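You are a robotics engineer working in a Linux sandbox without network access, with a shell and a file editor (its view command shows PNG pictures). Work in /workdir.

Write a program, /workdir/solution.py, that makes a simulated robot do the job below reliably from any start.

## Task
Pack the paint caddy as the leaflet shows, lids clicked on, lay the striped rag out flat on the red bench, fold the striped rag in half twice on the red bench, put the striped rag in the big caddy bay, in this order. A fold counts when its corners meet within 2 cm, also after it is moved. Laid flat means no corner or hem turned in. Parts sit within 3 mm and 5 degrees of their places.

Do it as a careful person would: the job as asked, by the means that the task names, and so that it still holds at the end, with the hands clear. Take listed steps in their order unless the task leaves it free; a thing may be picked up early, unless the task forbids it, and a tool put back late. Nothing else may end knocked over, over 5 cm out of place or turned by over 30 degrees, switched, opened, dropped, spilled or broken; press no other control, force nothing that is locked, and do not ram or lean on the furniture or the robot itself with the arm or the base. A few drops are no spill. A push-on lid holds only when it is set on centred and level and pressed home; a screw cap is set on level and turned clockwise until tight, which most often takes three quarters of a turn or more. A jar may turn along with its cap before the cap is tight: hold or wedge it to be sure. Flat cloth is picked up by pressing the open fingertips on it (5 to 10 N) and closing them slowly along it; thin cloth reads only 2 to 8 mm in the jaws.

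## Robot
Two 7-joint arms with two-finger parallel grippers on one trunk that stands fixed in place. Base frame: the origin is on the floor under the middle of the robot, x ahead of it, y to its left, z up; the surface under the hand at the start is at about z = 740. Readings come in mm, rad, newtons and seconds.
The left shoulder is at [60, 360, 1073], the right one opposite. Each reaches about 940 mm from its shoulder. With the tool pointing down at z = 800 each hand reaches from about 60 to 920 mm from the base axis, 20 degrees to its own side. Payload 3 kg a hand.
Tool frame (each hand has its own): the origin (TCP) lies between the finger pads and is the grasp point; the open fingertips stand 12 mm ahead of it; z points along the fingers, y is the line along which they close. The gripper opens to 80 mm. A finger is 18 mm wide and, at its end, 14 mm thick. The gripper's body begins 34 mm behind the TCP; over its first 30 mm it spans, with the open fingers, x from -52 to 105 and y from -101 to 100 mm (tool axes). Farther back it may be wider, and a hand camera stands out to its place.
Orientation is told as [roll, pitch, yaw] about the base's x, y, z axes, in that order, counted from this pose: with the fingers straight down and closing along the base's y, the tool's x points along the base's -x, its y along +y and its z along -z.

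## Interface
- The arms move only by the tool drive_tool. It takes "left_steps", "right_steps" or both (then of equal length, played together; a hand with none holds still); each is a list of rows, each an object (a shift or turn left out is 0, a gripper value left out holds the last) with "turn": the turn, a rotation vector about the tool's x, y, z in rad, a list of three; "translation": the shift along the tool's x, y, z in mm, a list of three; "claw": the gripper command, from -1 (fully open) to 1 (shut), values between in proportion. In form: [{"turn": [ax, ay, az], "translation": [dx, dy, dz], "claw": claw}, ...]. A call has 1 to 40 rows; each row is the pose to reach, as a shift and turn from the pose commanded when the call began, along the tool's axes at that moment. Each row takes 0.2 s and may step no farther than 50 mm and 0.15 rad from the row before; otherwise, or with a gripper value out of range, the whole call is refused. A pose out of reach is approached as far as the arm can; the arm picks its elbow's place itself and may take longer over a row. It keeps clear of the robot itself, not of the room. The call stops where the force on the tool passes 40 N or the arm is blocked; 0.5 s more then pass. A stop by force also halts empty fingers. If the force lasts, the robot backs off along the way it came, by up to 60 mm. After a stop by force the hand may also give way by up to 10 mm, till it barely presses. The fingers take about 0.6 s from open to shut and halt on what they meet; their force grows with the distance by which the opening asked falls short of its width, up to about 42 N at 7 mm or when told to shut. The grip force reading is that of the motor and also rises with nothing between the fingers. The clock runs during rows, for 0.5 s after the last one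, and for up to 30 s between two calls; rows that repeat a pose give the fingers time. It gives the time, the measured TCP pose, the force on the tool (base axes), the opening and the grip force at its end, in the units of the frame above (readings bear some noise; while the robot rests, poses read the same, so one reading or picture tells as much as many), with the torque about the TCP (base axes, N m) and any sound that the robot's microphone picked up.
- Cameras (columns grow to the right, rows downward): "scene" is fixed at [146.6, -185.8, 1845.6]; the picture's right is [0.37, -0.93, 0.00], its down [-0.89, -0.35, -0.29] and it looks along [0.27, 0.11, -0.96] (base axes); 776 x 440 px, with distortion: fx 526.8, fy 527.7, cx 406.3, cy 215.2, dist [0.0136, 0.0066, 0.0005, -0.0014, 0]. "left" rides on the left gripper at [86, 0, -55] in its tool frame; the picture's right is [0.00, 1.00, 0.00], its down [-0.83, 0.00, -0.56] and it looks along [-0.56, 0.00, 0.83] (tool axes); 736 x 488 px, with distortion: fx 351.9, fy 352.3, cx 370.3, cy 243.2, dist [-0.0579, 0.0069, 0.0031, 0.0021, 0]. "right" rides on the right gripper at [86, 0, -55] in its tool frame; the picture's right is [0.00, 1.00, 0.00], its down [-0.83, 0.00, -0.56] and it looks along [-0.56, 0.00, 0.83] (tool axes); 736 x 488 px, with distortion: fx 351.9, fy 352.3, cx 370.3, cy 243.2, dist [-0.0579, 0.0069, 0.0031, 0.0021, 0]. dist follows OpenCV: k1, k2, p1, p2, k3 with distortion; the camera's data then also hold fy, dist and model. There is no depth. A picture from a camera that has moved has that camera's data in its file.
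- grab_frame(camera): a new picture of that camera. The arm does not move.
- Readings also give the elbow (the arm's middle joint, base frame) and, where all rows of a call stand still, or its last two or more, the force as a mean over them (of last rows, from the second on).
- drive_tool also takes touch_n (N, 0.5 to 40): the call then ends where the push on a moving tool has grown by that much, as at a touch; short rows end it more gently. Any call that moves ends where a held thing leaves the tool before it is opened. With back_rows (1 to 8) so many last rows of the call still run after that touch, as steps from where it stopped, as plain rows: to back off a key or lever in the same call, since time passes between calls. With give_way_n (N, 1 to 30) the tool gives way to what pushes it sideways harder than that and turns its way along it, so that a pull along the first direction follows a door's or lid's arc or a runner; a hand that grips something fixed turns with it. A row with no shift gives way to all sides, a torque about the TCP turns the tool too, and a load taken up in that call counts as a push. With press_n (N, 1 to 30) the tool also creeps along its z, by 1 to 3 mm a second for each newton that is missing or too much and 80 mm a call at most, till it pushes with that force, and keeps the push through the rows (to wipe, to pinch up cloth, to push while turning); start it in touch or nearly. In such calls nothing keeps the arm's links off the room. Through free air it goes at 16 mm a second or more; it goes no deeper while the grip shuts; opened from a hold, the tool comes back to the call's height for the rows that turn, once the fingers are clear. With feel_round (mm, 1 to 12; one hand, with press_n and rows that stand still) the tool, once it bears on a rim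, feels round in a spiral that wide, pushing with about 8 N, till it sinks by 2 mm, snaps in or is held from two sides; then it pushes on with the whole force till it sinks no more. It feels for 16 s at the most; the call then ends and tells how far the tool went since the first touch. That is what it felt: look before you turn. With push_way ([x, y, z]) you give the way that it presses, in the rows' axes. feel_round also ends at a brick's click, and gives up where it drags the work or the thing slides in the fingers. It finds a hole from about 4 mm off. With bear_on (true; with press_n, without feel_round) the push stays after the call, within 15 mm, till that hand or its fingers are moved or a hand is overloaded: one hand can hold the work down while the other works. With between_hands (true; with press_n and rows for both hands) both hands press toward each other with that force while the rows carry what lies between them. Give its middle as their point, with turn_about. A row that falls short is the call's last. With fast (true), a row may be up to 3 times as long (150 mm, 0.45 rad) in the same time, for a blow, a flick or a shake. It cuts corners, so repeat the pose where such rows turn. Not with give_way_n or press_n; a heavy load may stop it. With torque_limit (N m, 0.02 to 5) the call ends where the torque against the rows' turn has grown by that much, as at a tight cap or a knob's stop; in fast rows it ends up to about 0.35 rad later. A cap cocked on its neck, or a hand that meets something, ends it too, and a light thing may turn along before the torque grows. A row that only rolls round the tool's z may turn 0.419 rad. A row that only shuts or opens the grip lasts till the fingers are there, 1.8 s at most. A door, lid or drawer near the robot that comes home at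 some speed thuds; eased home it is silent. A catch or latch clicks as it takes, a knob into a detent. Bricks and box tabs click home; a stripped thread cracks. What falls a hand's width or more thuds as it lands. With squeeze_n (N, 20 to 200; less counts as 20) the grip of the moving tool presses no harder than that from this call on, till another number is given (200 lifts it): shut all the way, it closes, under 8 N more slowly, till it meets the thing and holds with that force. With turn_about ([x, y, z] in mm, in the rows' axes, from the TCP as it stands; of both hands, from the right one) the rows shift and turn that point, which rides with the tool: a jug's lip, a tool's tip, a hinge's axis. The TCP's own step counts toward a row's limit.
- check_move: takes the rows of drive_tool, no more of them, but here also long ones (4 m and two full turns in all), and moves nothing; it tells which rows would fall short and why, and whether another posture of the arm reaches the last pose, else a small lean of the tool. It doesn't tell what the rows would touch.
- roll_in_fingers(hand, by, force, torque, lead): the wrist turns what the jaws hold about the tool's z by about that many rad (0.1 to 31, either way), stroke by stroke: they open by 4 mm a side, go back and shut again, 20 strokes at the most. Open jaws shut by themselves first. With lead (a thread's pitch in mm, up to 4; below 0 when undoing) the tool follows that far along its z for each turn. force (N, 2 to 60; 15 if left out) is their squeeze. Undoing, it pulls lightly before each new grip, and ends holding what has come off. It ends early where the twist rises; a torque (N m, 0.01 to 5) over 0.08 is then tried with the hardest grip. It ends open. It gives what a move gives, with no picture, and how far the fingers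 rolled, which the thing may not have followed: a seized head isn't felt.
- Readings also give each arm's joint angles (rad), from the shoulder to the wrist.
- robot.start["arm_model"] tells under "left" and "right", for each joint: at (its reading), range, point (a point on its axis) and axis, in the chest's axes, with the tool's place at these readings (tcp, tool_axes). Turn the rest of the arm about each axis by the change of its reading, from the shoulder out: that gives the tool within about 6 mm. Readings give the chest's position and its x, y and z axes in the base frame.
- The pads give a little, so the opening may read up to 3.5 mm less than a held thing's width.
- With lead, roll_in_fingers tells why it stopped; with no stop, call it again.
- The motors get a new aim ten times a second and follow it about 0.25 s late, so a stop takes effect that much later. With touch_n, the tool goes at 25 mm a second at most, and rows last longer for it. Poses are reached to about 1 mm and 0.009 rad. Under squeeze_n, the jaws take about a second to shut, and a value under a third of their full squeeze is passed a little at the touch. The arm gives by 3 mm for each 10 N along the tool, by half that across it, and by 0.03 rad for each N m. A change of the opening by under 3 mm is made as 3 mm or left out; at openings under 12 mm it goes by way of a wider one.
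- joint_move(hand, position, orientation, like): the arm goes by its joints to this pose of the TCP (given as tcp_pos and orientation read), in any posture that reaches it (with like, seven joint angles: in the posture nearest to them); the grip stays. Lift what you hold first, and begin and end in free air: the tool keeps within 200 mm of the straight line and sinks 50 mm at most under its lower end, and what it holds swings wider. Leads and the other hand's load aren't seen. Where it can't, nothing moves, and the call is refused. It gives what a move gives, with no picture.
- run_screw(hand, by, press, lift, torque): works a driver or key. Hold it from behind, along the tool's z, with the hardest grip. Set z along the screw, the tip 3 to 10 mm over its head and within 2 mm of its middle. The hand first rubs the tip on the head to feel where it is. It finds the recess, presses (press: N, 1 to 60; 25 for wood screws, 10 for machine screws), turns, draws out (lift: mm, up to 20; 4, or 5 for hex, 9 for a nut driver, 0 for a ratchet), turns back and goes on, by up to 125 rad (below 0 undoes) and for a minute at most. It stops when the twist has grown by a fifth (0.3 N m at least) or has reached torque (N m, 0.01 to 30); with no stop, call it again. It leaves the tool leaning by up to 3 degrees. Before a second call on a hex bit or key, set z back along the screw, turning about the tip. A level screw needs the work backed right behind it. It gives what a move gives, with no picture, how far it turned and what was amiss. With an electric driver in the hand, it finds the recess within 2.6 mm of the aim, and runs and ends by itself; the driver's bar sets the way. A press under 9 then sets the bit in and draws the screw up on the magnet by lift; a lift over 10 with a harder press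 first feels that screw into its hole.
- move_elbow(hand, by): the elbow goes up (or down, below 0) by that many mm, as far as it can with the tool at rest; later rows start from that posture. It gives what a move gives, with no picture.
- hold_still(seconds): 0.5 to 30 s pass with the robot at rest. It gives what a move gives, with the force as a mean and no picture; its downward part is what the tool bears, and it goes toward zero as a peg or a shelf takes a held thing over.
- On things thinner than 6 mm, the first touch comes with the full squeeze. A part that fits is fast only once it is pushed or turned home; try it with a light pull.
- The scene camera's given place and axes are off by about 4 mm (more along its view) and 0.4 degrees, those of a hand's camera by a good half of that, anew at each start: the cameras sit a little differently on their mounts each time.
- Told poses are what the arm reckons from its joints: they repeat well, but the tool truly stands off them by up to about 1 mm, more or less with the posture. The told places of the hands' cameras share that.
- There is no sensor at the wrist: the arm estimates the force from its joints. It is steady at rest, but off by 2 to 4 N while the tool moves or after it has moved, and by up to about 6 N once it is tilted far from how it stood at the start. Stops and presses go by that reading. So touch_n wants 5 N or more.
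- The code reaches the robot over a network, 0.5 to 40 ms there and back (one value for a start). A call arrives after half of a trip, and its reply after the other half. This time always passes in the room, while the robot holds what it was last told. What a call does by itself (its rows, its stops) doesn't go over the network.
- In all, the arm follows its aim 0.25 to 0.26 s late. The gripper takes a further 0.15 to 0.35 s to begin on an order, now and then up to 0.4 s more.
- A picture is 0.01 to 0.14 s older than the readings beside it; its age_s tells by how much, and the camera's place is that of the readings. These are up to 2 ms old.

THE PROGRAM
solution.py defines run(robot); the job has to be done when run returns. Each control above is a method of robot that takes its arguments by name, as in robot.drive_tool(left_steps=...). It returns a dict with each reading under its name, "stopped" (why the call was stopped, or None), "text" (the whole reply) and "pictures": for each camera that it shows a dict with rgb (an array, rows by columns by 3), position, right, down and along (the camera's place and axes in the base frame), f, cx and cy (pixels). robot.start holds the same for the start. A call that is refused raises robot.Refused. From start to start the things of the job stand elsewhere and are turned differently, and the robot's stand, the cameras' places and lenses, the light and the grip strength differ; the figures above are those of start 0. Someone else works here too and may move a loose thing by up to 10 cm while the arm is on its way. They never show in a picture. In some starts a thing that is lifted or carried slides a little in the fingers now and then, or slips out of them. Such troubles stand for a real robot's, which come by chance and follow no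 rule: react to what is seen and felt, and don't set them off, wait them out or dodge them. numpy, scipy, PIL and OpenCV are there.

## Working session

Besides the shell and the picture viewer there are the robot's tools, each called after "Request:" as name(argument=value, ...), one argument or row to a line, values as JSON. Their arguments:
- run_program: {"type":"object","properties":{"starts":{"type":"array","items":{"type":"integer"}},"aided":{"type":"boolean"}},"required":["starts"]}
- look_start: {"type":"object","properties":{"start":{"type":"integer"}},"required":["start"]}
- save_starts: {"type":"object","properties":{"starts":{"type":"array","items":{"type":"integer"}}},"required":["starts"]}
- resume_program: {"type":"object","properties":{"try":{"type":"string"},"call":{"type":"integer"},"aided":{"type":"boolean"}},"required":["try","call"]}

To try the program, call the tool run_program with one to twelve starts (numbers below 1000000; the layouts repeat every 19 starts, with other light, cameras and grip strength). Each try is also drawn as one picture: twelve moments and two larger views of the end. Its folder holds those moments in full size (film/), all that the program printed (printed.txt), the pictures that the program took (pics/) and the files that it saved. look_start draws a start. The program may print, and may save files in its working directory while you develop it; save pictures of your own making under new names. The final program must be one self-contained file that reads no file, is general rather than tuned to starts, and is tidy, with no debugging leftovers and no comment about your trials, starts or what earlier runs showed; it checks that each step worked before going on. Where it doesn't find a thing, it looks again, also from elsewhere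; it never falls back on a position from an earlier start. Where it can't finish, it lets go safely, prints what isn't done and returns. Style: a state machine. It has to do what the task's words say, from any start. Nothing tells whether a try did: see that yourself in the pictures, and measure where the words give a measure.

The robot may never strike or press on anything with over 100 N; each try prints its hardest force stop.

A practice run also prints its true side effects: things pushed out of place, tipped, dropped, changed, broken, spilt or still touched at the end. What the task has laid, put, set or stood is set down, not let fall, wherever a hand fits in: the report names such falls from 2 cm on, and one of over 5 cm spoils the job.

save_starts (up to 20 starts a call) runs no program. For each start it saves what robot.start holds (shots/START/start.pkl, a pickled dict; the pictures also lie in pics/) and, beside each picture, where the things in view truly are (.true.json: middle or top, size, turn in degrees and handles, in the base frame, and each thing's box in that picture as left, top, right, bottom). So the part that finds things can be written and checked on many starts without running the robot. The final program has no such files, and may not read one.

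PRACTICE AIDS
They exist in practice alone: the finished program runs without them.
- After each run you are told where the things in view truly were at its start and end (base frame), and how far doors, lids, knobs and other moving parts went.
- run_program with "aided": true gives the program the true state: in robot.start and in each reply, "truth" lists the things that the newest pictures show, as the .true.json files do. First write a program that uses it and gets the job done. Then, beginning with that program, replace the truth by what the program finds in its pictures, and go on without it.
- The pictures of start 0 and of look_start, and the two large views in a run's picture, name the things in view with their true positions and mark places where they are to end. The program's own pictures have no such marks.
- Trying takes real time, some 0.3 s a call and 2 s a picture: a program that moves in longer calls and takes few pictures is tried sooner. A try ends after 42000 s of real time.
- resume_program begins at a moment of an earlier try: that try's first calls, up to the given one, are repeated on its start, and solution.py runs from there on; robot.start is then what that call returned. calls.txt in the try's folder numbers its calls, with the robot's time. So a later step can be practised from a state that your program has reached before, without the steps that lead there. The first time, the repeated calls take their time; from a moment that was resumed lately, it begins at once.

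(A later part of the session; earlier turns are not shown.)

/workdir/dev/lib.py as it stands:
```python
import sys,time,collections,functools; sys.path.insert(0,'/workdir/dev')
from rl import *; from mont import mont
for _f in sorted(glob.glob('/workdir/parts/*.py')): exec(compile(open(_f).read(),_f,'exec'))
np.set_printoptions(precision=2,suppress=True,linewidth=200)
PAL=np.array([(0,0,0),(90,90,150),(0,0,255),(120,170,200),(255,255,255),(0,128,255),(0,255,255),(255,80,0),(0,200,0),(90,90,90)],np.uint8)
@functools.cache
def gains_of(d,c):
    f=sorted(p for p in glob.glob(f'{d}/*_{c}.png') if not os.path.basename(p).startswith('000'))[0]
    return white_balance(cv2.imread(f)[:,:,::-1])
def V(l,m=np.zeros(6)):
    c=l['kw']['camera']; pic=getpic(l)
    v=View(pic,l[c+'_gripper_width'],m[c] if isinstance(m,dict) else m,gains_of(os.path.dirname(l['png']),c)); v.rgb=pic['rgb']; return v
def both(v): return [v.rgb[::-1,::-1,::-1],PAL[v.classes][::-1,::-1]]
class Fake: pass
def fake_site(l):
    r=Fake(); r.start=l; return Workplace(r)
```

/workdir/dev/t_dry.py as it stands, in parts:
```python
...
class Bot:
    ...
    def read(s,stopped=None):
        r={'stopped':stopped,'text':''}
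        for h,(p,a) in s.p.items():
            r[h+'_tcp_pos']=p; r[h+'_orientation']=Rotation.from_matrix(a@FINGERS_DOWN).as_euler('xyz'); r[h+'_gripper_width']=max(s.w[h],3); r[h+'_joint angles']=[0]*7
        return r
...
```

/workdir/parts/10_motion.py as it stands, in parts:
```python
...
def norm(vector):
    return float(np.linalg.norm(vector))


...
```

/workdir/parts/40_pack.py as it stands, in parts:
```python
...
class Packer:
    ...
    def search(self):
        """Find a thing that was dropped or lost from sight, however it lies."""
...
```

```bash
cd /workdir && cat parts/40_pack.py
```

```text
# ---------------------------------------------------------------- packing the caddy

PARTS = [(kind, paint) for kind in SIZES for paint in PAINTS] + [("brush", None)]
GRIP_POINT = {"pot": np.array([0, 0, 16.0]), "lid": np.array([0, 0, 6.5]), "brush": np.array([-22, 0, 7.5])}
GRIP_WIDTH = {"pot": 52.0, "lid": 58.0, "brush": 16.0}
OPEN_WIDTH = {"pot": JAW, "lid": JAW, "brush": 44.0}
LEANS = (0.0, 0.1, -0.1, 0.2, -0.2, 0.3, -0.3, 0.4, -0.4, 0.5)
SPIRAL = [(0, 0), (0, 0), (1.8, 0), (-1.8, 0), (0, 1.8), (0, -1.8), (3.5, 0), (-3.5, 0)]


def title(name):
    return " ".join(word for word in name[::-1] if word)


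def tool_for(load, middle, yaw, axis=UP):
    """The tool's pose that brings a held thing's middle to a place, and its axis to a direction."""
    axes = attitude(yaw)
    now = axes @ load.axes[:, 2]
    axes = turned(unit(np.cross(now, axis)) * math.acos(np.clip(now @ axis, -1, 1))) @ axes
    return middle - axes @ load.middle, axes


def on_its_side(kind, paint, middle, yaw):
    return Thing(kind, paint, middle, turned(UP * yaw) @ turned([0, math.pi / 2, 0]))


class Packer:
    """The states that put pots, lids and brush into the caddy, in the leaflet's order."""

    def __init__(self, site):
        self.site, self.arms = site, site.arms
        self.name = self.hand = self.load = None
        self.surveys = 0
        self.doubtful = set()
        self.tried = []

    # -- finding things

    def spot(self, views, name, middle, reach):
        """A thing that stands as it should, near this place in some pictures."""
        kind, paint = name
        if kind == "brush":
            z = self.site.ground(middle) if reach < 200 else BENCH_Z
            pose, score = find_pattern(views, BRUSH_PATTERN, z + 14, middle, reach)
            return Thing(kind, paint, at(pose, z + 8), turned(UP * pose[2])) if score > 0.45 else None
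        best, top, z = None, 0.5 if kind == "pot" else 0.62, BENCH_Z + 0.7 * SIZES[kind][1]
        for view, xy in [(view, xy) for view in views for xy in paint_spots(view, paint, z, middle, reach)]:
            if not self.site.on_bench(xy, -10) or best and norm(best.middle[:2] - xy) < 25:
                continue
            fits, ground = {}, self.site.ground(xy)
            for shape, (_, height) in SIZES.items():
                guess = view.onto(view.project(at(xy, z)), ground + 0.7 * height)[0]
                guess = Thing(shape, paint, at(guess, ground + height / 2))
                whole = [v for v in views if v is view or (v.classes_at(guess.outline()) != HIDDEN).mean() > 0.9]
                likeness = Likeness(whole, guess, 66, 2.0)
                thing, score = likeness.fit(guess, shifts(8, *LEVEL), 4)
                fits[shape] = score / len(whole), likeness.quality(thing), thing
            score, quality, thing = fits[kind]
            if score >= max(fit[0] for fit in fits.values()) and quality > top:
                best, top = thing, quality
        return best

    def hide_packed(self, view):
        for name in self.site.packed:
            view.hide(self.site.goal(name).outline())
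        for x, _ in HOLES.values():
            view.hide(placed(self.site.caddy, [at(xy, CADDY_TOP) for xy in patch(x - 25, x + 25, -48, -26, 2, 2)]))
        return view

    def survey(self):
        site = self.site
        views = site.overview(self.surveys) + site.overview(self.surveys + 1)
        self.surveys += 2
        if not site.find_furniture(views):
            raise Setback("the bench, the caddy or the leaflet is not to be seen")
        wanted = [name for name in PARTS if name not in site.packed]
        site.things = {name: thing for name in wanted if (thing := self.spot(views, name, site.bench, 700))}
        self.doubtful |= set(wanted) - set(site.things)
        site.map_bench(views)
        for hand in HANDS[::-1]:
            if hand not in site.mounts:
                site.calibrate_camera(hand)
        return State.CHOOSE

    def choose(self):
        site = self.site
        left = [name for name in PARTS if name not in site.packed]
        if not left:
            return State.CHECK_CADDY
        step = [name for name in left if name[0] == left[0][0]]

        def order(name):
            if name in self.doubtful:
                return -1.0
            if 0.0 not in self.leans_at_goal(name):
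                return 0.0
            return norm(site.things[name].middle - SHOULDER["right"])

        self.name = min(step, key=order)
        return State.SEARCH if self.name in self.doubtful else State.PICK

    def search(self):
        """Find a thing that was dropped or lost from sight, however it lies."""
        site, (kind, paint) = self.site, self.name
        views = [self.hide_packed(view) for ahead in range(3) for view in site.overview(self.surveys + ahead)]
        self.surveys += 3
        others = [thing for name, thing in site.things.items() if name != self.name and name not in self.doubtful]
        seeds = []
        for view in views:
            for thing in others:
                view.hide(thing.outline())
            if kind == "brush":
                pose, score = find_pattern([view], BRUSH_PATTERN, BENCH_Z + 28, site.bench, 700)
                seeds.append((score, pose[:2]))
                continue
            for xy in paint_spots(view, paint, BENCH_Z + 28, site.bench, 700):
                disc = Grid(xy, 32, 2.0).level(BENCH_Z + 28)
                if site.on_bench(xy, -5):
                    seeds.append((np.mean(view.classes_at(disc) == PAINTS[paint]), xy))
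        for _, xy in sorted(seeds, key=lambda seed: -seed[0])[:2]:
            hand = min(HANDS, key=lambda h: abs(stretch(h, at(xy, BENCH_Z)) - 380))
            outward = bearing(xy - SHOULDER[hand][:2])
            views = [self.hide_packed(site.look_at(hand, at(xy, BENCH_Z + 28), 290, attitude(outward, pitch, roll)))
                     for pitch, roll in ((0.75, 0.5), (0.75, -0.5), (0.05, 0.0))]
            for view in views:
                for thing in others:
                    view.hide(thing.outline())
            thing = self.brush_as_it_lies(views, xy) if kind == "brush" else self.round_as_it_lies(views, xy)
            if thing:
                site.things[self.name] = thing
                self.doubtful.discard(self.name)
                goal = site.goal(self.name)
                if kind == "brush" and self.in_slot(thing):
                    return State.TRIM_BRUSH
                if kind == "pot" and norm(thing.middle - goal.middle) < 4 and thing.tilt < 0.1:
                    return self.packed()
                return State.NUDGE if norm(self.off_the_wall(thing)) > 10 and len(self.tried) < 6 else State.PICK
        raise Setback(f"the {title(self.name)} is not to be seen")

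    def round_as_it_lies(self, views, xy):
        kind, paint = self.name
        (radius, height), ground = SIZES[kind], self.site.ground(xy)
        standing = Thing(kind, paint, at(xy, ground + height / 2))
        guesses = [standing] + [on_its_side(kind, paint, at(xy, ground + radius), k * math.pi / 4) for k in range(8)]
        if kind == "pot":
            guesses.append(standing.moved(np.zeros(3), [math.pi, 0, 0]))
        likeness = Likeness(views, standing, 85, 2.5)
        thing, _ = max((likeness.fit(guess, shifts(12, *np.eye(3)) + turns(0.3, *np.eye(3)), 3) for guess in guesses),
                       key=lambda fit: fit[1])
        likeness = Likeness(views, thing, 56, 1.2)
        thing, _ = likeness.fit(thing, shifts(3, *np.eye(3)) + turns(0.08, *np.eye(3)), 3)
        if likeness.quality(thing) < 0.55:
            return None
        axis = thing.axes[:, 2] * (-1 if kind == "lid" and thing.axes[2, 2] < 0 else 1)
        tilt = math.acos(np.clip(axis[2], -1, 1))
        resting = round(tilt / (math.pi / 2)) * math.pi / 2
        tilt = resting if abs(tilt - resting) < 0.15 else tilt
        return Thing(kind, paint, thing.middle, turned(UP * bearing(axis)) @ turned([0, tilt, 0]))

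    @staticmethod
    def brush_as_it_lies(views, xy):
        def score(change):
            trial = thing.moved(change[:3], change[3:])
            return sum(weight * table[view.classes_at(trial.middle + np.column_stack(
                [points, np.full(len(points), 6.0)]) @ trial.axes.T)].mean()
                       for view in views for points, table, weight in BRUSH_PATTERN)

        (pose, _), z = max(((find_pattern(views, BRUSH_PATTERN, z + 6, xy, 60), z)
                            for z in BENCH_Z + np.arange(8, 90, 12)), key=lambda found: found[0][1])
        thing = Thing("brush", None, at(pose, z), turned(UP * pose[2]))
        change, top = climb(score, np.zeros(6), shifts(6, *np.eye(3)) + turns(0.12, UP, thing.axes[:, 1]), 4)
        whole = len(views) * sum(weight for _, _, weight in BRUSH_PATTERN)
        return thing.moved(change[:3], change[3:]) if top > 0.45 * whole else None

    def in_slot(self, brush):
        goal = self.site.goal(brush.name)
        off = (brush.middle - goal.middle) @ goal.axes
        return abs(off[1]) < 9 and abs(off[2]) < 6 and brush.axes[:, 0] @ goal.axes[:, 0] > 0.985

    def off_the_wall(self, thing):
        """The shift that makes room for the fingers round a thing that has fallen into the big bay."""
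        caddy = self.site.caddy
        if self.site.ground(thing.middle) != CADDY_FLOOR or thing.kind == "pot" and thing.tilt < 0.7:
            return np.zeros(3)
        local, free = within(caddy, thing.middle[:2]) - BAY_MIDDLE, BAY_HALF - (70, 82)
        return at(placed(caddy, BAY_MIDDLE + np.clip(local, -free, free)) - thing.middle[:2], 0)

    def nudge(self):
        """Slide a thing under the fingertips away from the walls of the big bay."""
        site, arms, thing = self.site, self.arms, self.site.things[self.name]
        axes = attitude(site.caddy[2], 0.0, -0.2)
        place = at(thing.middle, thing.outline()[:, 2].max()) - TIP * axes[:, 2]
        self.tried.append(("right", place, axes))
        self.doubtful.add(self.name)
        site.go("right", site.lifted(place + 10 * UP, axes, 0), axes, opening=0)
        if not arms.move("right", at(place, CADDY_FLOOR + 16), touch_n=5):
            raise Setback(f"the {title(self.name)} is not under the fingers")
        arms.move("right", arms.aim["right"][0] + self.off_the_wall(thing), speed=30, press_n=5)
        arms.move("right", arms.aim["right"][0] + 60 * UP)
        return State.SEARCH

    # -- planning grips

    def leans_at_goal(self, name):
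        """The leans of the right hand with which it can put a thing in its place."""
        goal = self.site.goal(name)
        place = goal.middle + goal.axes @ GRIP_POINT[name[0]]
        leans = [lean for lean in LEANS if all(
            in_reach("right", place + UP * rise, attitude(self.site.caddy[2], lean)) for rise in (0, 40, 90))]
        return [lean for lean in leans if abs(lean - leans[0]) < 0.11]

    def best_grip(self, hand, thing, leans, spare=0.0):
        """The clearest pose in which a hand can take a thing, leaning by one of these angles."""
        points = self.site.obstacles(thing.name)
        points = np.vstack([points[np.linalg.norm((points - thing.middle)[:, :2], axis=1) < 260], np.zeros(3)])
        opening, best, top = OPEN_WIDTH[thing.kind], None, -np.inf
        spins = (0.0,) if thing.kind == "brush" else np.arange(32) * math.pi / 16
        for lean in leans:
            for spin in spins:
                axes = thing.axes @ attitude(spin, lean)
                place = thing.middle + thing.axes @ (GRIP_POINT[thing.kind] * (abs(lean) < 1))
                rise = self.site.ground(thing.middle) + 2 - lowest_of_hand(place, axes, opening)
                if thing.middle[2] > self.site.ground(thing.middle) and rise > 0:
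                    place = place + UP * rise
                if axes[2, 2] > -0.45 or rise > 9 and thing.middle[2] > self.site.ground(thing.middle):
                    continue
                if not (in_reach(hand, place, axes, spare) and in_reach(hand, place + 90 * UP, axes)):
                    continue
                room = clearance(place, axes, opening, points)
                merit = min(room, 12) - 30 * abs(lean) - 3 * abs(angles(hand, place, axes)[0][0])
                merit -= 8 * sum(h == hand and norm(p - place) < 25 and norm(turn_between(a, axes)) < 0.4
                                 for h, p, a in self.tried)
                if merit > top and (room > 0 or thing.tilt < 0.7 or abs(lean) > 1):
                    best, top = (place, axes), merit
        return best

    def plan(self, thing):
        """Which hand takes a thing and how, and whether it can go straight to its place from there."""
        failures = sum(hand == "right" and norm(place - thing.middle) < 45 for hand, place, _ in self.tried)
        nearer = sorted(HANDS, key=lambda hand: stretch(hand, thing.middle))
        if thing.tilt < 0.7 and thing.middle[1] < 260 and (failures < 2 or nearer[0] == "right"):
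            grip = self.best_grip("right", thing, self.leans_at_goal(thing.name), 15)
            if grip:
                return "right", grip, True
        reverse = Thing(thing.kind, thing.paint, thing.middle - 44 * thing.axes[:, 0], thing.axes @ turned(UP * math.pi))
        ways = [(thing, LEANS), (thing, (-0.55, -0.65)), (thing, (-1.57, -1.3, -1.1, -2.1, -2.5, -2.6))]
        for shape, leans in [(thing, LEANS), (reverse, LEANS)] if thing.kind == "brush" else ways:
            for hand in nearer:
                grip = self.best_grip(hand, shape, leans)
                if grip and (grip[1][2, 2] < -0.9 or self.arms.allows(hand, self.site.way(hand, *grip))):
                    return hand, grip, False
        raise Setback(f"the {title(thing.name)} is out of reach")

    # -- taking and carrying

    def pick(self):
        site, arms, name = self.site, self.arms, self.name
        kind = name[0]
        for _ in range(5):
            thing = site.things[name]
            hand, (place, axes), direct = self.plan(thing)
            rise = thing.outline()[:, 2].max() + 16 + TIP - place[2] + (45 if kind == "brush" else 0)
            self.tried.append((hand, place, axes))
            site.go(hand, site.lifted(place + UP * rise, axes, OPEN_WIDTH[kind]), axes, opening=OPEN_WIDTH[kind])
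            seen = self.see_again(hand, thing)
            if seen is None:
                self.tried.pop()
                self.look_around(hand, thing)
                continue
            site.things[name] = seen
            turn = seen.axes @ thing.axes.T
            place, axes = seen.middle + turn @ (place - thing.middle), turn @ axes
            arms.move(hand, site.lifted(at(place, seen.outline()[:, 2].max() + 4 + TIP), axes, OPEN_WIDTH[kind]), axes)
            if arms.move(hand, place, touch_n=9) and arms.place(hand)[2] > place[2] + 4:
                raise Setback(f"the fingers met something on their way to the {title(name)}")
            if not self.between_fingers(hand, seen):
                self.look_around(hand, seen)
< truncated lines 280-310 >
...d == "brush":
            handle = thing.middle + np.outer(np.linspace(-70, -10, 12), thing.axes[:, 0]) + 5 * UP
            ferrule = view.classes_at(thing.middle + np.outer([29, 32, 35], thing.axes[:, 0]) + 7 * UP)
            return (view.classes_at(handle) == RED).mean() > 0.4 or (ferrule == WHITE).any() or fit_edges(
                view, np.array([*thing.middle[:2], bearing(thing.axes[:, 0])]),
                BRUSH_EDGES + [0, 0, thing.middle[2], 0, 0])[1][1] > 10
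        seen, agreement = thing.snapped(view, shifts(1, *LEVEL))
        return agreement > 0.3 and norm(seen.middle - thing.middle) < 4.5

    def look_around(self, hand, thing):
        """Rise and look for a thing that is no longer where it was."""
        outward = bearing(thing.middle - SHOULDER[hand])
        view = self.site.look_at(hand, thing.middle + at(40 * heading(outward), 0), 370, attitude(outward, 0.2))
        seen = self.spot([self.hide_packed(view)], thing.name, thing.middle, 150)
        if seen is None:
            raise Setback(f"the {title(thing.name)} is no longer where it was")
        self.site.things[thing.name] = seen

    def holding(self):
        return self.load is not None and -5 < self.arms.width(self.hand) - GRIP_WIDTH[self.load.kind] < 5

    def check_grip(self):
        if not self.holding():
            raise Setback(f"the {title(self.name)} is not in the fingers")

    def see_load(self, view):
        """Note from a picture how a pot or lid sits in the fingers; it may have slid."""
        self.check_grip()
        place, axes = self.arms.pose(self.hand)
        thing = self.load.carried(place, axes)
        if thing.kind == "brush":
            return thing
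        freedoms = shifts(1, *axes.T) + turns(0.02, axes[:, 1])
        seen, agreement = thing.snapped(view, freedoms)
        if agreement < 0.7 or norm(seen.middle - thing.middle) > 6:
            steps = shifts(4, axes[:, 0], axes[:, 2], view.axes[2]) + turns(0.1, axes[:, 1])
            likeness = Likeness([view], thing, 72, 1.5)
            guesses = [likeness.fit(thing.moved(slide * axes[:, 2], np.zeros(3)), steps, 3)[0] for slide in (0, 10, 20)]
            guesses += [thing.moved(*np.split(sign * 1.5 * step, 2)) for step in steps for sign in (-1, 1)]
            seen, agreement = max([(seen, agreement)] + [guess.snapped(view, freedoms) for guess in guesses],
                                  key=lambda fit: fit[1] + likeness.quality(fit[0]))
        level, level_agreement = thing.snapped(view, shifts(1, *LEVEL))
        if level_agreement > agreement - 0.08:
            seen, agreement = level, level_agreement
        if agreement > 0.45:
            self.load = seen.held(place, axes)
        return self.load.carried(place, axes)

    def release(self, rise):
        place = self.arms.aim[self.hand][0]
        self.arms.jaws([self.hand], [min(self.arms.width(self.hand) + (8 if self.name[0] == "brush" else 20), JAW)])
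        self.load = None
        self.arms.move(self.hand, place + UP * rise)

    def resting_poses(self):
        """Free places on the bench, the best first, where the held thing can be put for its next grip."""
        site, hand, load = self.site, self.hand, self.load
        grid, kind = site.grid, load.kind
        free = site.bare.copy()
        if hand == "left":
            seen = site.look("right").classes_at(grid.level(BENCH_Z))
            in_sight = ndimage.distance_transform_edt(ndimage.binary_closing(np.isin(seen, BARE))) * grid.cell
        else:
            in_sight = np.zeros(free.shape)
        for thing in site.things.values():
            free[tuple(np.round((thing.outline()[:, :2] - grid.origin) / grid.cell).astype(int).T)] = False
        room = ndimage.distance_transform_edt(free & (site.beside_caddy(grid.xy) > 6)) * grid.cell
        spans = {h: stretch(h, grid.level(BENCH_Z + 20)) for h in HANDS}
        merit = np.minimum(room, 140 if kind == "brush" else 77) + 0.4 * np.minimum(in_sight, 40) - 0.05 * abs(spans["right"] - 450)
        for _, place, _ in self.tried:
            merit -= 30 * (np.linalg.norm(grid.xy - place[:2], axis=2) < 50)
        merit[(room < 42) | (spans[hand] > WRIST_FAR + 30) | (site.beside_leaflet(grid.xy) < 110)] = -np.inf
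        upright = load.axes[2, 2] < -0.7
        while merit.max() > -np.inf:
            xy = grid.xy[np.unravel_index(merit.argmax(), merit.shape)]
            merit[np.linalg.norm(grid.xy - xy, axis=2) < 25] = -np.inf
            for yaw in (0.0, -0.6, 0.6, -1.2, 1.2, -1.8, 1.8, -2.4, 2.4, 3.1):
                if upright:
                    height = BRUSH_THICK if kind == "brush" else SIZES[kind][1]
                    place, axes = tool_for(load, at(xy, BENCH_Z + height / 2), yaw)
                else:
                    axis = unit(at(attitude(yaw) @ load.axes[:, 2], 0))
                    place, axes = tool_for(load, at(xy, BENCH_Z + SIZES[kind][0]), yaw, axis)
                thing = load.carried(place, axes)
                if not (in_reach(hand, place, axes, 10) and in_reach(hand, place + 90 * UP, axes)
                        and grid.read(room, thing.outline()).min() > 10
                        and clearance(place, axes, OPEN_WIDTH[kind], site.obstacles()) > 6):
                    continue
                if upright:
                    if xy[1] < 250 and self.best_grip("right", thing, self.leans_at_goal(thing.name), 25):
                        yield place, axes
                    if kind != "brush":
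                        break
                elif any(stretch(h, thing.middle) < 520 and thing.axes[:2, 2] @ unit(xy - SHOULDER[h][:2]) > 0.85
                         and self.best_grip(h, thing, (-0.55,), 25) for h in HANDS):
                    yield place, axes

    def set_down(self):
        """Put the held thing on the bench, where it can be gripped as its place in the caddy needs."""
        site, arms, hand = self.site, self.arms, self.hand
        for place, axes in self.resting_poses():
            self.tried.append((hand, place, axes))
            aim = self.load.carried(place, axes)
            site.go(hand, place + 34 * UP, axes, self.load)
            self.see_load(site.look(hand))
            place, axes = tool_for(self.load, aim.middle, bearing(axes[:, 1]) - math.pi / 2, aim.axes[:, 2])
            above = arms.aim[hand][0]
            touched = arms.travel({hand: [(above, axes), (at(above, place[2] - 12), axes)]}, speed=15, touch_n=6)
            if touched and arms.place(hand)[2] < place[2] + 5 * len(self.tried) ** 2:
                self.tried.pop()
                site.things[self.name] = aim
                self.release(aim.outline()[:, 2].max() + 15 + TIP - arms.place(hand)[2])
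                return State.PICK
            raise Setback(f"the {title(self.name)} did not come to rest on the bench")
        raise Setback(f"there is no room to set the {title(self.name)} down")

    # -- putting things in their places

    def bring_over(self, rise, offset=(0, 0)):
        """Hold the thing this high over its place, as a close picture shows both; gives the pose that seats it."""
        site, arms = self.site, self.arms

        def seat():
            goal = site.goal(self.name)
            skew = bearing(FINGERS_DOWN @ self.load.axes[:, 0]) if self.name[0] == "brush" else 0.0
            return tool_for(self.load, goal.middle + goal.axes @ at(offset, 0), site.caddy[2] - skew)

        unmoved = False
        for _ in range(4):
            place, axes = seat()
            if norm((place - arms.aim["right"][0])[:2]) > 8:
                site.go("right", place + UP * rise, axes, self.load)
            else:
                arms.travel({"right": [(at(arms.aim["right"][0], place[2] + rise), axes), (place + UP * rise, axes)]})
            view = site.look("right")
            if site.confirm_caddy(view, self.see_load(view)) or unmoved:
                return seat()
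            unmoved = self.find_caddy_again() < 2.5
        raise Setback("the caddy is not where it had been seen")

    def find_caddy_again(self):
        """Rise over the big bay to see the whole caddy; tells how far it has moved."""
        site, before = self.site, self.site.caddy
        place = at(placed(before, (-20, 70)), BENCH_Z + 330)
        place[0] = np.clip(place[0] + 40, 450, 640)
        self.arms.travel({"right": self.arms.route("right", place, self.arms.aim["right"][1], BENCH_Z + 170)})
        view = site.look("right")
        if self.load:
            view.hide(self.load.carried(*self.arms.pose("right")).outline())
        for name in site.packed:
            view.hide(site.goal(name).outline())
        pose, score = find_pattern([view], CADDY_PATTERN, CADDY_TOP, before, 160)
        if score < 0.3:
            raise Setback("the caddy is not to be seen")
        pose = fit_edges(view, pose, CADDY_EDGES)[0]
        moved = norm((pose - before) * (1, 1, 150))
        if moved > 2.5:
            site.caddy = pose
        return moved

    def lower(self, place, axes, start, touch):
        """Line up over a pose and go down till something is felt; tells how far above the pose that was."""
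        arms = self.arms
        for height in (start + 2, start):
            here, aim = arms.place("right"), arms.aim["right"][0]
            if height > start or norm((place - here)[:2]) > 0.7:
                arms.move("right", at(aim + place - here, place[2] + height), axes)
        arms.move("right", at(arms.aim["right"][0], place[2] - 8), touch_n=touch)
        self.check_grip()
        return arms.place("right")[2] - place[2]

    def seat_pot(self):
        for attempt, offset in enumerate(SPIRAL):
            if attempt == 2:
                self.find_caddy_again()
            place, axes = self.bring_over(44, offset)
            if self.lower(place, axes, 35, 8) < 6:
                self.release(60)
                if not self.is_in_place(self.site.look("right"), self.name):
                    self.doubtful.add(self.name)
                    raise Setback(f"the {title(self.name)} does not show in its hole")
                return self.packed()
        raise Setback(f"the {title(self.name)} does not go into its hole")

    def fit_lid(self):
        arms = self.arms
        arms.heard = ""
        for attempt, offset in enumerate(SPIRAL):
            if attempt == 2:
                self.find_caddy_again()
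            place, axes = self.bring_over(24, offset)
            above = self.lower(place, axes, 16, 6)
            if above < -6:
                raise Setback(f"there is no pot under the {title(self.name)}")
            for force in (16, 30) if above < 6.5 else ():
                if not self.clicked():
                    arms.jaws(["right"], [None] * 3, press_n=force)
            if self.clicked():
                state = self.packed()
                self.release(40)
                return state
        raise Setback(f"the {title(self.name)} does not click on")

    def clicked(self):
        return "snap" in self.arms.heard or "click" in self.arms.heard

    def lay_brush(self):
        """The fingers are wider than the slot, so they let go with their tips at its rim."""
        place, axes = self.bring_over(38)
        rim = CADDY_TOP + 0.5 - lowest_of_hand(place, axes, GRIP_WIDTH["brush"])
        self.lower(place + UP * (rim + 8), axes, 2, 6)
        self.release(50)
        return State.TRIM_BRUSH

    def trim_brush(self):
        """Measure how the brush lies in its slot, and slide it to its place under a fingertip."""
        site, arms = self.site, self.arms
        site.things.pop(self.name, None)
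        self.doubtful.add(self.name)
        for _ in range(6):
            goal = site.goal(self.name)
            view = site.look_at("right", goal.middle + goal.axes @ (25, 15, 0), 270, attitude(site.caddy[2], 0.5))
            if not site.confirm_caddy(view):
                self.find_caddy_again()
                continue
            pose, score = match_pattern([view], BRUSH_PATTERN, goal.middle[2] + 6, goal.middle, 36,
                                        site.caddy[2] + np.radians(np.arange(-8, 8.1, 0.5)), 1.0)
            pose, _, agreement = fit_edges(view, pose, BRUSH_EDGES + [0, 0, goal.middle[2], 0, 0])
            off, skew = within(site.caddy, pose[:2]) - SLOT_MIDDLE, wrap(pose[2] - site.caddy[2])
            if score < 0.6 or agreement < 0.4 or abs(off[1]) > 9:
                raise Setback("the brush does not lie in its slot")
            if norm(off) < 1.9 and abs(skew) < math.radians(2.5):
                return self.packed()
            lengthwise = abs(off[0]) > max(abs(off[1]), 40 * abs(skew))
            spot = 42.0 if lengthwise or abs(off[1] + 42 * skew) > 0.6 * abs(off[1] - 68 * skew) else -68.0
            shift = goal.axes @ ((-off[0], 0, 0) if lengthwise else (0, -off[1] - spot * skew, 0))
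            axes = attitude(site.caddy[2], self.leans_at_goal(("lid", "green" if spot < 0 else "yellow"))[0])
            place = at(placed(pose, (spot, 0)), CADDY_TOP) - TIP * axes[:, 2]
            site.go("right", place + 14 * UP, axes, opening=0)
            arms.move("right", place - 8 * UP, touch_n=5)
            arms.move("right", arms.aim["right"][0] + shift + 0.4 * unit(shift), speed=10, press_n=5)
            arms.move("right", arms.aim["right"][0] + 50 * UP)
        raise Setback("the brush does not come to its place")

    def is_in_place(self, view, name):
        goal = self.site.goal(name)
        seen, agreement = goal.snapped(view, shifts(1, *LEVEL), CADDY_TOP + 2)
        return agreement > 0.35 and norm(seen.middle - goal.middle) < 3.5

    def packed(self):
        self.site.packed.add(self.name)
        self.site.things.pop(self.name, None)
        self.doubtful.discard(self.name)
        self.tried.clear()
        return State.CHOOSE

    def check_caddy(self):
        site = self.site
        view = site.look_at("right", at(placed(site.caddy, (30, -60)), CADDY_TOP), 340, attitude(site.caddy[2], 0.45))
        if not site.confirm_caddy(view):
            raise Setback("the caddy has moved")
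        amiss = {("lid", paint) for paint in PAINTS if not self.is_in_place(view, ("lid", paint))}
        if amiss:
            raise Setback("not seen in place: " + ", ".join(map(title, amiss)))
        return State.READ_RAG

    def recover(self):
        """After a setback: put down what is still held, else rise clear and look at everything anew."""
        if self.holding():
            self.arms.move(self.hand, self.arms.aim[self.hand][0] + 25 * UP)
            return State.SET_DOWN
        if self.load is not None:
            self.doubtful.add(self.name)
            self.load = None
        self.site.retreat()
        return State.SURVEY

    def let_go(self):
        """Lower what is still held till it rests on something, and open the fingers."""
        if self.holding():
            self.arms.move(self.hand, at(self.arms.aim[self.hand][0], BENCH_Z), touch_n=6)
            self.release(70)
```

```bash
cd /workdir && grep -E "^(==|RAG|QUAD|TRUE|CRASH|Setback)" runs/032_start82/printed.txt | sed -n '/READ_RAG/,$p' | cut -c1-200
```

```text
== READ_RAG  1364
QUAD 0 False [[241.0, 283.0], [164.0, 83.0]] [10.0, 12.0, 11.0, 20.0] 0.909
== HANG_RAG  1386
== SPAN_RAG  1594
== READ_RAG  1778
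QUAD 0 False [[397.0, 269.0], [226.0, 220.0]] [14.0, 1.0, 2.0, 38.0] 1.025
== SPREAD_RAG  1875
RAG lifted 199 [[8, -219, 296], [14, -207, 51], [12, 213, 38], [-2, 199, 322]] 0.14 322.0 w [2.2, 10.3] # 300
RAG taut 6 [[8, -221, 295], [40, -198, 54], [5, 212, 35], [-2, 202, 322]] 0.13 322.0 w [2.2, 10.3] # 304
RAG over [[426, 112, 55], [642, 93, 3], [707, 518, 11], [449, 537, 71]] 0.82 71.0 w [2.2, 10.3] # 308
RAG gone [[407, 114, 9], [642, 92, 3], [702, 517, 11], [410, 529, 1]] 0.88 27.0 w [40.3, 40.3] # 311
== READ_RAG  2072
QUAD 0 False [[424.0, 431.0], [248.0, 275.0]] [8.0, 5.0, 6.0, 8.0] 1.015
== SMOOTH_RAG  2083
== READ_RAG  2211
QUAD 0 True [[423.0, 432.0], [290.0, 294.0]] [4.0, 2.0, 6.0, 8.0] 0.996
TRUE 0 [[360, 124, 744], [642, 92, 743], [702, 517, 751], [409, 540, 741]] xy 521 3d 521 0.97 751.0
== FOLD_ONCE  2221
RAG refound [-1.0, 16.0, 2.4]
RAG mid [[147, -141, 121], [166, 124, 108], [5, 140, 10], [2, -152, 1]] 0.53 127.0 w [2.9, 3.3] # 354
RAG over [[25, -141, 35], [39, 124, 31], [4, 140, 10], [-2, -152, 1]] 0.49 42.0 w [2.9, 3.1] # 357
RAG hands [[25.0, 105.0, 35.0], [25.0, -115.0, 34.0]]
RAG gone [[17, -133, 32], [52, 131, 11], [4, 142, 8], [-2, -152, 1]] 0.49 32.0 w [39.8, 40.0] # 360
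RAG stroked [[-27, -140, 29], [45, 119, 9], [4, 135, 6], [-47, -158, 1]] 0.49 29.0 w [0.0, 0.0] # 365
== READ_RAG  2504
QUAD 1 False [[292.0, 294.0], [213.0, 203.0]] [8.0, 4.0, 4.0, 3.0] 0.995
TRUE 1 [[406, 320, 769], [663, 241, 749], [680, 281, 746], [389, 341, 741]] xy 297 3d 297 0.49 769.0
== HANG_RAG  2529
== SPAN_RAG  2724
== READ_RAG  2943
QUAD 0 False [[443.0, 310.0], [228.0, 233.0]] [3.0, 1.0, 44.0, 42.0] 0.893
== SPREAD_RAG  3011
RAG lifted 190 [[-16, 200, 22], [-1, 196, 318], [14, -204, 299], [-1, -209, 58]] 0.11 318.0 w [2.2, 2.6] # 413
RAG taut 12 [[-1, 202, 22], [-1, 201, 317], [14, -211, 298], [-3, -215, 59]] 0.1 317.0 w [2.2, 2.6] # 417
RAG over [[727, 521, 1], [455, 545, 67], [431, 135, 62], [654, 95, 3]] 0.88 67.0 w [2.2, 2.6] # 421
RAG gone [[725, 521, 1], [429, 547, 2], [400, 118, 4], [656, 95, 3]] 0.95 28.0 w [40.3, 39.6] # 424
== READ_RAG  3207
QUAD 0 False [[402.0, 434.0], [284.0, 299.0]] [5.0, 6.0, 12.0, 7.0] 0.998
== SMOOTH_RAG  3237
== READ_RAG  3303
QUAD 0 True [[433.0, 430.0], [287.0, 294.0]] [4.0, 4.0, 4.0, 6.0] 0.999
TRUE 0 [[725, 520, 741], [429, 547, 742], [385, 118, 744], [667, 93, 743]] xy 527 3d 527 0.98 753.0
== FOLD_ONCE  3311
RAG refound [2.0, 8.0, 1.2]
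RAG mid [[4, 147, 1], [2, -150, 2], [156, -151, 114], [153, 127, 111]] 0.54 129.0 w [2.9, 2.0] # 457
RAG over [[4, 147, 1], [2, -150, 1], [43, -150, 39], [36, 128, 30]] 0.51 42.0 w [2.9, 2.0] # 460
RAG hands [[25.0, 105.0, 35.0], [25.0, -116.0, 34.0]]
RAG gone [[3, 147, 1], [2, -150, 1], [4, -150, 17], [7, 131, 21]] 0.51 21.0 w [39.8, 39.8] # 463
RAG stroked [[2, 147, 1], [2, -150, 1], [1, -155, 8], [-1, 133, 14]] 0.51 15.0 w [0.0, 0.0] # 469
== READ_RAG  3536
QUAD 1 True [[298.0, 301.0], [215.0, 214.0]] [1.0, 2.0, 5.0, 1.0] 1.001
TRUE 1 [[707, 279, 741], [411, 300, 741], [406, 301, 748], [693, 283, 754]] xy 302 3d 302 0.51 755.0
== FOLD_TWICE  3561
RAG behind False [[-54, 99, 48], [-295, 100, 1], [-302, 100, 9], [-55, 102, 55]] 0.44 55.0 w [2.6, 6.4] # 488
RAG refound [-1.0, 2.0, -3.2]
RAG mid [[88, 101, 75], [6, 106, 1], [0, 106, 9], [87, 104, 83]] 0.29 83.0 w [2.6, 6.4] # 493
RAG over [[21, 100, 32], [6, 107, 1], [0, 107, 9], [18, 103, 38]] 0.25 38.0 w [2.6, 4.8] # 496
RAG hands [[17.0, 81.0, 35.0], [18.0, -82.0, 36.0]]
RAG gone [[4, 102, 15], [7, 107, 1], [-1, 107, 6], [-6, 105, 6]] 0.26 23.0 w [39.6, 39.8] # 499
Setback in FOLD_TWICE: a hand fell short of its aim
== RECOVER  3731
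== READ_RAG  3734
Setback in READ_RAG: a hand fell short of its aim
== RECOVER  3739
== READ_RAG  3748
QUAD 2 True [[152.0, 152.0], [223.0, 218.0]] [8.0, 3.0, 2.0, 3.0] 0.998
TRUE 2 [[417, 297, 755], [421, 302, 741], [413, 303, 746], [408, 302, 746]] xy 13 3d 15 0.26 763.0
== STOW_RAG  3770
== TURN_RAG  3770
== READ_RAG  3829
QUAD 2 True [[151.0, 153.0], [222.0, 218.0]] [7.0, 4.0, 3.0, 2.0] 0.998
TRUE 2 [[603, 267, 756], [607, 268, 741], [606, 275, 745], [603, 280, 746]] xy 13 3d 16 0.26 762.0
== STOW_RAG  3837
== TURN_RAG  3837
== READ_RAG  3894
QUAD 2 True [[149.0, 154.0], [221.0, 219.0]] [6.0, 3.0, 3.0, 3.0] 1.0
TRUE 2 [[614, 245, 755], [618, 245, 741], [618, 253, 745], [616, 257, 746]] xy 12 3d 15 0.27 762.0
== STOW_RAG  3905
== CHECK_BAY  4135
QUAD 2 True [[146.0, 153.0], [214.0, 220.0]] [7.0, 3.0, 2.0, 3.0] 0.998
TRUE 2 [[604, -61, 760], [605, -52, 747], [604, -50, 751], [601, -46, 752]] xy 15 3d 17 0.26 767.0
```

```bash
cd /workdir && cat dev/t_dry.py dev/v031.py; ls runs | tail -15
```

```text
from lib import *
import traceback
def layout(s):
    T={}
    for f in glob.glob(f'/workdir/shots/{s}/pics/*.true.json'):
        j=json.load(open(f)); j=j if isinstance(j,list) else j.get('things',j)
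        T.update({t['name']:t for t in j})
    return T
LF=[(262,235),(232,177),(234,220),(233,207),(188,229),(259,282),(191,151),(245,240),(241,248),(166,132),(193,166),(244,255),(240,297),(216,140),(228,175),(223,160),(223,215),(205,259),(246,254)]
class Bot:
    class Refused(Exception): pass
    def __init__(s):
        s.p={h:PARKING[h] for h in HANDS}; s.w={h:80 for h in HANDS}; s.start=s.read(); s.t=0; s.worst={}; s.state=''
    def read(s,stopped=None):
        r={'stopped':stopped,'text':''}
        for h,(p,a) in s.p.items():
            r[h+'_tcp_pos']=p; r[h+'_orientation']=Rotation.from_matrix(a@FINGERS_DOWN).as_euler('xyz'); r[h+'_gripper_width']=max(s.w[h],3); r[h+'_joint angles']=[0]*7
        return r
    def drive_tool(s,**kw):
        for h in HANDS:
            p,a=s.p[h]
            for st in kw.get(h+'_steps',[]):
                q,b=p+a@st['translation'],a@turned(st['turn'])
                assert norm(q-s.p[h][0])<=50 and norm(turn_between(b,s.p[h][1]))<=.15
                s.p[h]=q,b
                if 'claw' in st: s.w[h]=(1-st['claw'])*40
                for k,v in (('far',stretch(h,q,b)-700),('near',235-stretch(h,q,b)),('twist',100*(abs(angles(h,q,b)[1])-2.7)),('hit',-clearance(q,b,s.w[h],s.obs))):
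                    if v>0: s.worst[s.state,h,k]=max(s.worst.get((s.state,h,k),0),round(v))
        s.t+=.5+.2*len(kw.get('left_steps') or kw['right_steps'])
        return s.read('the force on the tool' if kw.get('touch_n')==5 else None)
def poly(site,pts,stripe=0.0):
    g=Grid(site.bench,640,2.0); m=cv2.fillPoly(np.zeros(g.xy.shape[:2],np.uint8),[((np.array(pts)-g.origin)/2)[:,::-1].round().astype(np.int32)],1)>0
    return Outline(g,m,(g.xy@heading(stripe+math.pi/2))%48<8,m|~m)
def dry(s,verbose=False):
    T=layout(s); b=Bot(); site=Workplace(b); f=Folder(site)
    xy=lambda t:np.array(t.get('centre',t.get('top')))[:2]
    cad=xy(next(t for n,t in T.items() if n=='paint caddy')); site.caddy=at(cad,0); site.bench=at(cad+(155,275),0)
    site.leaflet=at(cad+LF[s%19]-(0,210),0)
    site.packed=set(PARTS); site.mounts={h:np.zeros(6) for h in HANDS}; b.obs=site.obstacles()
    rag=T['striped rag']; c=np.array(rag['own_corners'])[:,:2]; f.spot=np.array(rag['centre'][:2])
    site.look=lambda h:None; site.find_caddy_from_above=lambda:site.look_at("right", at(placed(site.caddy, BAY_MIDDLE + (50, 0)), CADDY_FLOOR), 330, attitude(site.caddy[2], 0.5))
    cur=[poly(site,[c[2],c[2]-(280,0),c[2]-(300,60),c[2]-(280,120),c[2]-(40,140),c[2]-(0,90)])]; lanes=[]
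    def see(hand,spot,distance):
        site.look_at(hand,at(spot+(0.2*distance,0),740),distance,attitude(0,.5))
        f.outline=cur[0]; return cur[0]
    f.see=see; dr=f.drape; chir=(-1)**(s//19+s)*CH
    def drape(frame,ways,path,size,*a,**k):
        l=dr(frame,ways,path,size,*a,**k); lanes.append(((l-site.caddy)*(1,1,57.3)).round().astype(int).tolist())
        way=-np.sign(within(l,f.spot)[0]); lanes[-1].append(int(way))
        if path is TRAIL_PATH: cur[0]=poly(site,placed(l,[(0,0),(-240,90),(-480,0),(-240,-90)]),l[2]+chir*.6); lanes.pop()
        elif path is SPAN_PATH: cur[0]=poly(site,placed(l,[(0,255),(-way*230,105),(-way*170,0),(-way*230,-105),(0,-255)]),l[2]+math.pi/2+(way*.57 if LONG else -way*.57)); lanes.pop()
        else: d,e=size[0]-28,214; cur[0]=poly(site,placed(l,[(way*18,e),(-way*d,e),(-way*d,-e),(way*18,-e)]),l[2]+math.pi/2)
        return l
    f.drape=drape
    def fa(frame,l,reach):
        d,e=((218,146),(148,109))[f.folds]; cur[0]=poly(site,placed(l,[(0,e),(d,e),(d,-e),(0,-e)])); return l
    f.find_again=fa; f.left_behind=lambda s:False; ne=f.is_neat; f.is_neat=lambda:ne() and f.spreads>=int(os.environ.get('SP',1)); f.fold_once=f.fold_twice=f.fold_over; tu=f.turn_rag
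    def turn():
        r=tu(); cur[0]=poly(site,placed(at(f.spot,f.yaw),QUADRANTS*(74,109))); return r
    f.turn_rag=turn; sh=f.stroke_hem
    def stroke(l,g,i,onward):
        sh(l,g,i,onward); d,e=((218,146),(148,109))[f.folds-1]; cur[0]=poly(site,placed(subframe(l,-onward,0),[(0,e),(d,e),(d,-e),(0,-e)])); lanes[-1].append(round(onward))
    f.stroke_hem=stroke
    pp=f.pinch_pose
    def pinch_pose(hand,spot,yaw,*a):
        r=pp(hand,spot,yaw,*a)
        if not r: print('  nopinch',b.state,hand,spot.round(),[(l,round(stretch(hand,at(spot,PINCH_Z),attitude(yaw,-l))),round(clearance(at(spot,PINCH_Z),attitude(yaw,-l),46,b.obs))) for l in (a[0] if a else (0,.15,-.15,.3,-.3))])
        return r
    f.pinch_pose=pinch_pose
    st=State.READ_RAG; n=0
    try:
        while st is not State.CHECK_BAY and n<22:
            if verbose: print(st.name,None if f.corners is None else f.corners.round().tolist())
            b.state=st.name; n+=1; st=getattr(f,st.name.lower())()
    except Setback as e: print('  SETBACK',b.state,e)
    print(LONG,s,site.bench[:2],n,round(b.t),str(lanes).replace(' ',''),' '.join(f'{k[0][:7]}/{k[1][0]}/{k[2]}={v}' for k,v in b.worst.items()))
import lib; lib.print=lambda *a:None; lib.match_pattern=lambda v,p,z,m,*a:(m,1)
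for LONG,CH in eval(os.environ.get("K","((1,1),(1,-1),(0,1))")):
    for s in map(int,sys.argv[1:] or range(19)): dry(s,'V' in os.environ)

_ne3 = Folder.is_neat
Folder.is_neat = lambda self: _ne3(self) or self.folds > 0
CAP = 4500
_ep = Folder.edge_poses
def variant(robot):
    v = {0: 0, 2: 1, 3: 2, 6: 0, 7: 1, 8: 2, 10: 0, 12: 1, 13: 1, 16: 0, 17: 1, 18: 2}.get(robot.layout, 1)
    print('RAG variant', robot.layout, v)
    FOLD_GRIPS[:] = [(16.0, (29., 29., 38.)[v]), (16.0, 20.0)]
    if v == 0:
        Folder.edge_poses = lambda self, frame, length, way, grip=CORNER_GRIP: _ep(self, subframe(frame, 0, 9 * (grip[1] == 29)), length, way, grip)
031_start70
031_start74
031_start75
032_start76
032_start77
032_start78
032_start80
032_start82
032_start84
032_start86
032_start87
032_start89
032_start90
032_start91
032_start93
```

```bash
cd /workdir && cat > dev/s_fold.py <<'EOF'
import sys,glob,re,ast,numpy as np
np.set_printoptions(linewidth=200)
for d in sorted(glob.glob(f'/workdir/runs/{sys.argv[1]}_start*/'),key=lambda d:int(d.split('start')[1][:-1])):
    s=d.split('start')[1][:-1]; st=''; seq=''
    for line in open(d+'printed.txt'):
        if line.startswith('=='):
            st=line.split()[1]; seq+={'HANG_RAG':'h','SPAN_RAG':'n','SPREAD_RAG':'S','SMOOTH_RAG':'m','FOLD_ONCE':'1','FOLD_TWICE':'2','TURN_RAG':'t','CHECK_BAY':'B','RECOVER':'!','CENTRE_RAG':'c','SEARCH':'?'}.get(st,''); t=line.split()[-1]
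        m=re.match(r'RAG (stroked|mock\S*|bay\S*|staged) (\[\[.*?\]\])',line)
        if not m: continue
        c=np.array(ast.literal_eval(m.group(2)))
        if st=='FOLD_ONCE':
            top=np.array(mid)[:,2]>50; out=[]
            for sg in (1,-1):
                k=c[:,1]*sg>0
                try: a,b=c[k&top][0],c[k&~top][0]; out.append(f'dx{a[0]-b[0]:4d} dy{a[1]-b[1]:4d} z{b[2]:3d}{a[2]:3d}')
                except IndexError: out.append('?')
            print(s,'F1 far',out[0],'| near',out[1]); order=np.array([ (0 if not t_ else 1) if y<0 else (3 if not t_ else 2) for t_,y in zip(top,c[:,1])]).argsort()
        else:
            c=c[order]; dd=c[:,None]-c
            print(s,'   ',m.group(1).ljust(22),'x',c[:,0]-c[0,0],'y',c[:,1]-c[0,1],'z',c[:,2],'xy',round(np.linalg.norm(dd[...,:2],axis=2).max()),'3d',round(np.linalg.norm(dd,axis=2).max()))
        continue
    print(s,'==',seq,t)
EOF
python3 - <<'EOF'
s=open('/workdir/dev/s_fold.py').read()
s=s.replace("        m=re.match(r'RAG (stroked","        if line.startswith('RAG mid'): mid=ast.literal_eval(re.search(r'\\[\\[.*?\\]\\]',line).group(0))\n        m=re.match(r'RAG (stroked")
open('/workdir/dev/s_fold.py','w').write(s)
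EOF
python3 dev/s_fold.py 032
```

```text
76 F1 far dx   4 dy   3 z  1  3 | near dx  -4 dy  -1 z  1 11
76     stroked                x [  0   3 -18 151] y [   0    5   -5 -131] z [ 1  2 13 20] xy 211 3d 211
76 F1 far dx  -9 dy -11 z  1  4 | near dx -20 dy  14 z  9  1
76     stroked                x [ 0 12 -6  7] y [ 0 19 21 16] z [ 2  1  8 18] xy 22 3d 24
76 == !!!h!hnSSSS12hnSm12tB 5438
77 F1 far dx  -4 dy   1 z  1 14 | near dx -11 dy  14 z  4  5
77     stroked                x [ 0  6  1 10] y [ 0  8 19 15] z [ 1  1 11 18] xy 19 3d 25
77 F1 far dx   4 dy  -2 z  1  3 | near dx  -5 dy   0 z  1  2
77     stroked                x [  0   1 -12  -8] y [ 0  5 -7 -5] z [ 1  2 16 15] xy 18 3d 23
77 == hnS12thhhnS12tB 4762
78 == !!?!?!?!?!?!?!?!?!?!?!?!?!?!?!?!?!?!?!?!?!?!? 1446
80 F1 far dx   3 dy  -6 z  1 13 | near dx  -4 dy   3 z  7 16
80     stroked                x [  0   2 -17 -10] y [ 0  5 -2 -1] z [ 1  2  1 14] xy 20 3d 20
80 == h!hh!hhnS12tB 3759
82 F1 far dx  41 dy -16 z  6  9 | near dx  20 dy  18 z  1 29
82 F1 far dx  -3 dy -14 z  1 14 | near dx  -1 dy  -5 z  1  8
82 == !!?hnSm1hnSm12!!ttB 4135
84 F1 far dx   5 dy  -8 z  6 13 | near dx  -6 dy  14 z 14 16
84     stroked                x [  0  12 -14   4] y [0 8 6 8] z [1 4 2 4] xy 26 3d 26
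84 == !!!hnSm12tB 3157
86 == !!!hnhn!SSS!hhhhnSm 5277
87 F1 far dx   5 dy -11 z  5 20 | near dx  -7 dy  -2 z  2  8
87     stroked                x [ 0 -2 -7 -4] y [ 0  7 -7 -5] z [ 1  4  3 10] xy 15 3d 15
87 == !!??!?hnSm12hhhhhn!hn 5233
89 == hnS!!!!!!!!!!!!!!!!!!!!!!! 2216
90 F1 far dx  -3 dy  -7 z  6 14 | near dx  -4 dy   9 z 16  3
90     stroked                x [ 0 24 -7  7] y [ 0  3 10 11] z [4 2 4 4] xy 32 3d 32
90 == hhnSm12ttB 3357
91 == !?!???!?!?!?!?!?!?!?!?!?!?!?!?!?!?!?!?!?!?!?!?!? 1380
93 F1 far dx   5 dy   6 z  1  7 | near dx -11 dy   5 z  1  8
93     stroked                x [ 0  7 -9 15] y [ 0 12 14 22] z [ 1  3  6 14] xy 27 3d 30
93 == !!hnSm12thhhhhnSSmSm 5293
```

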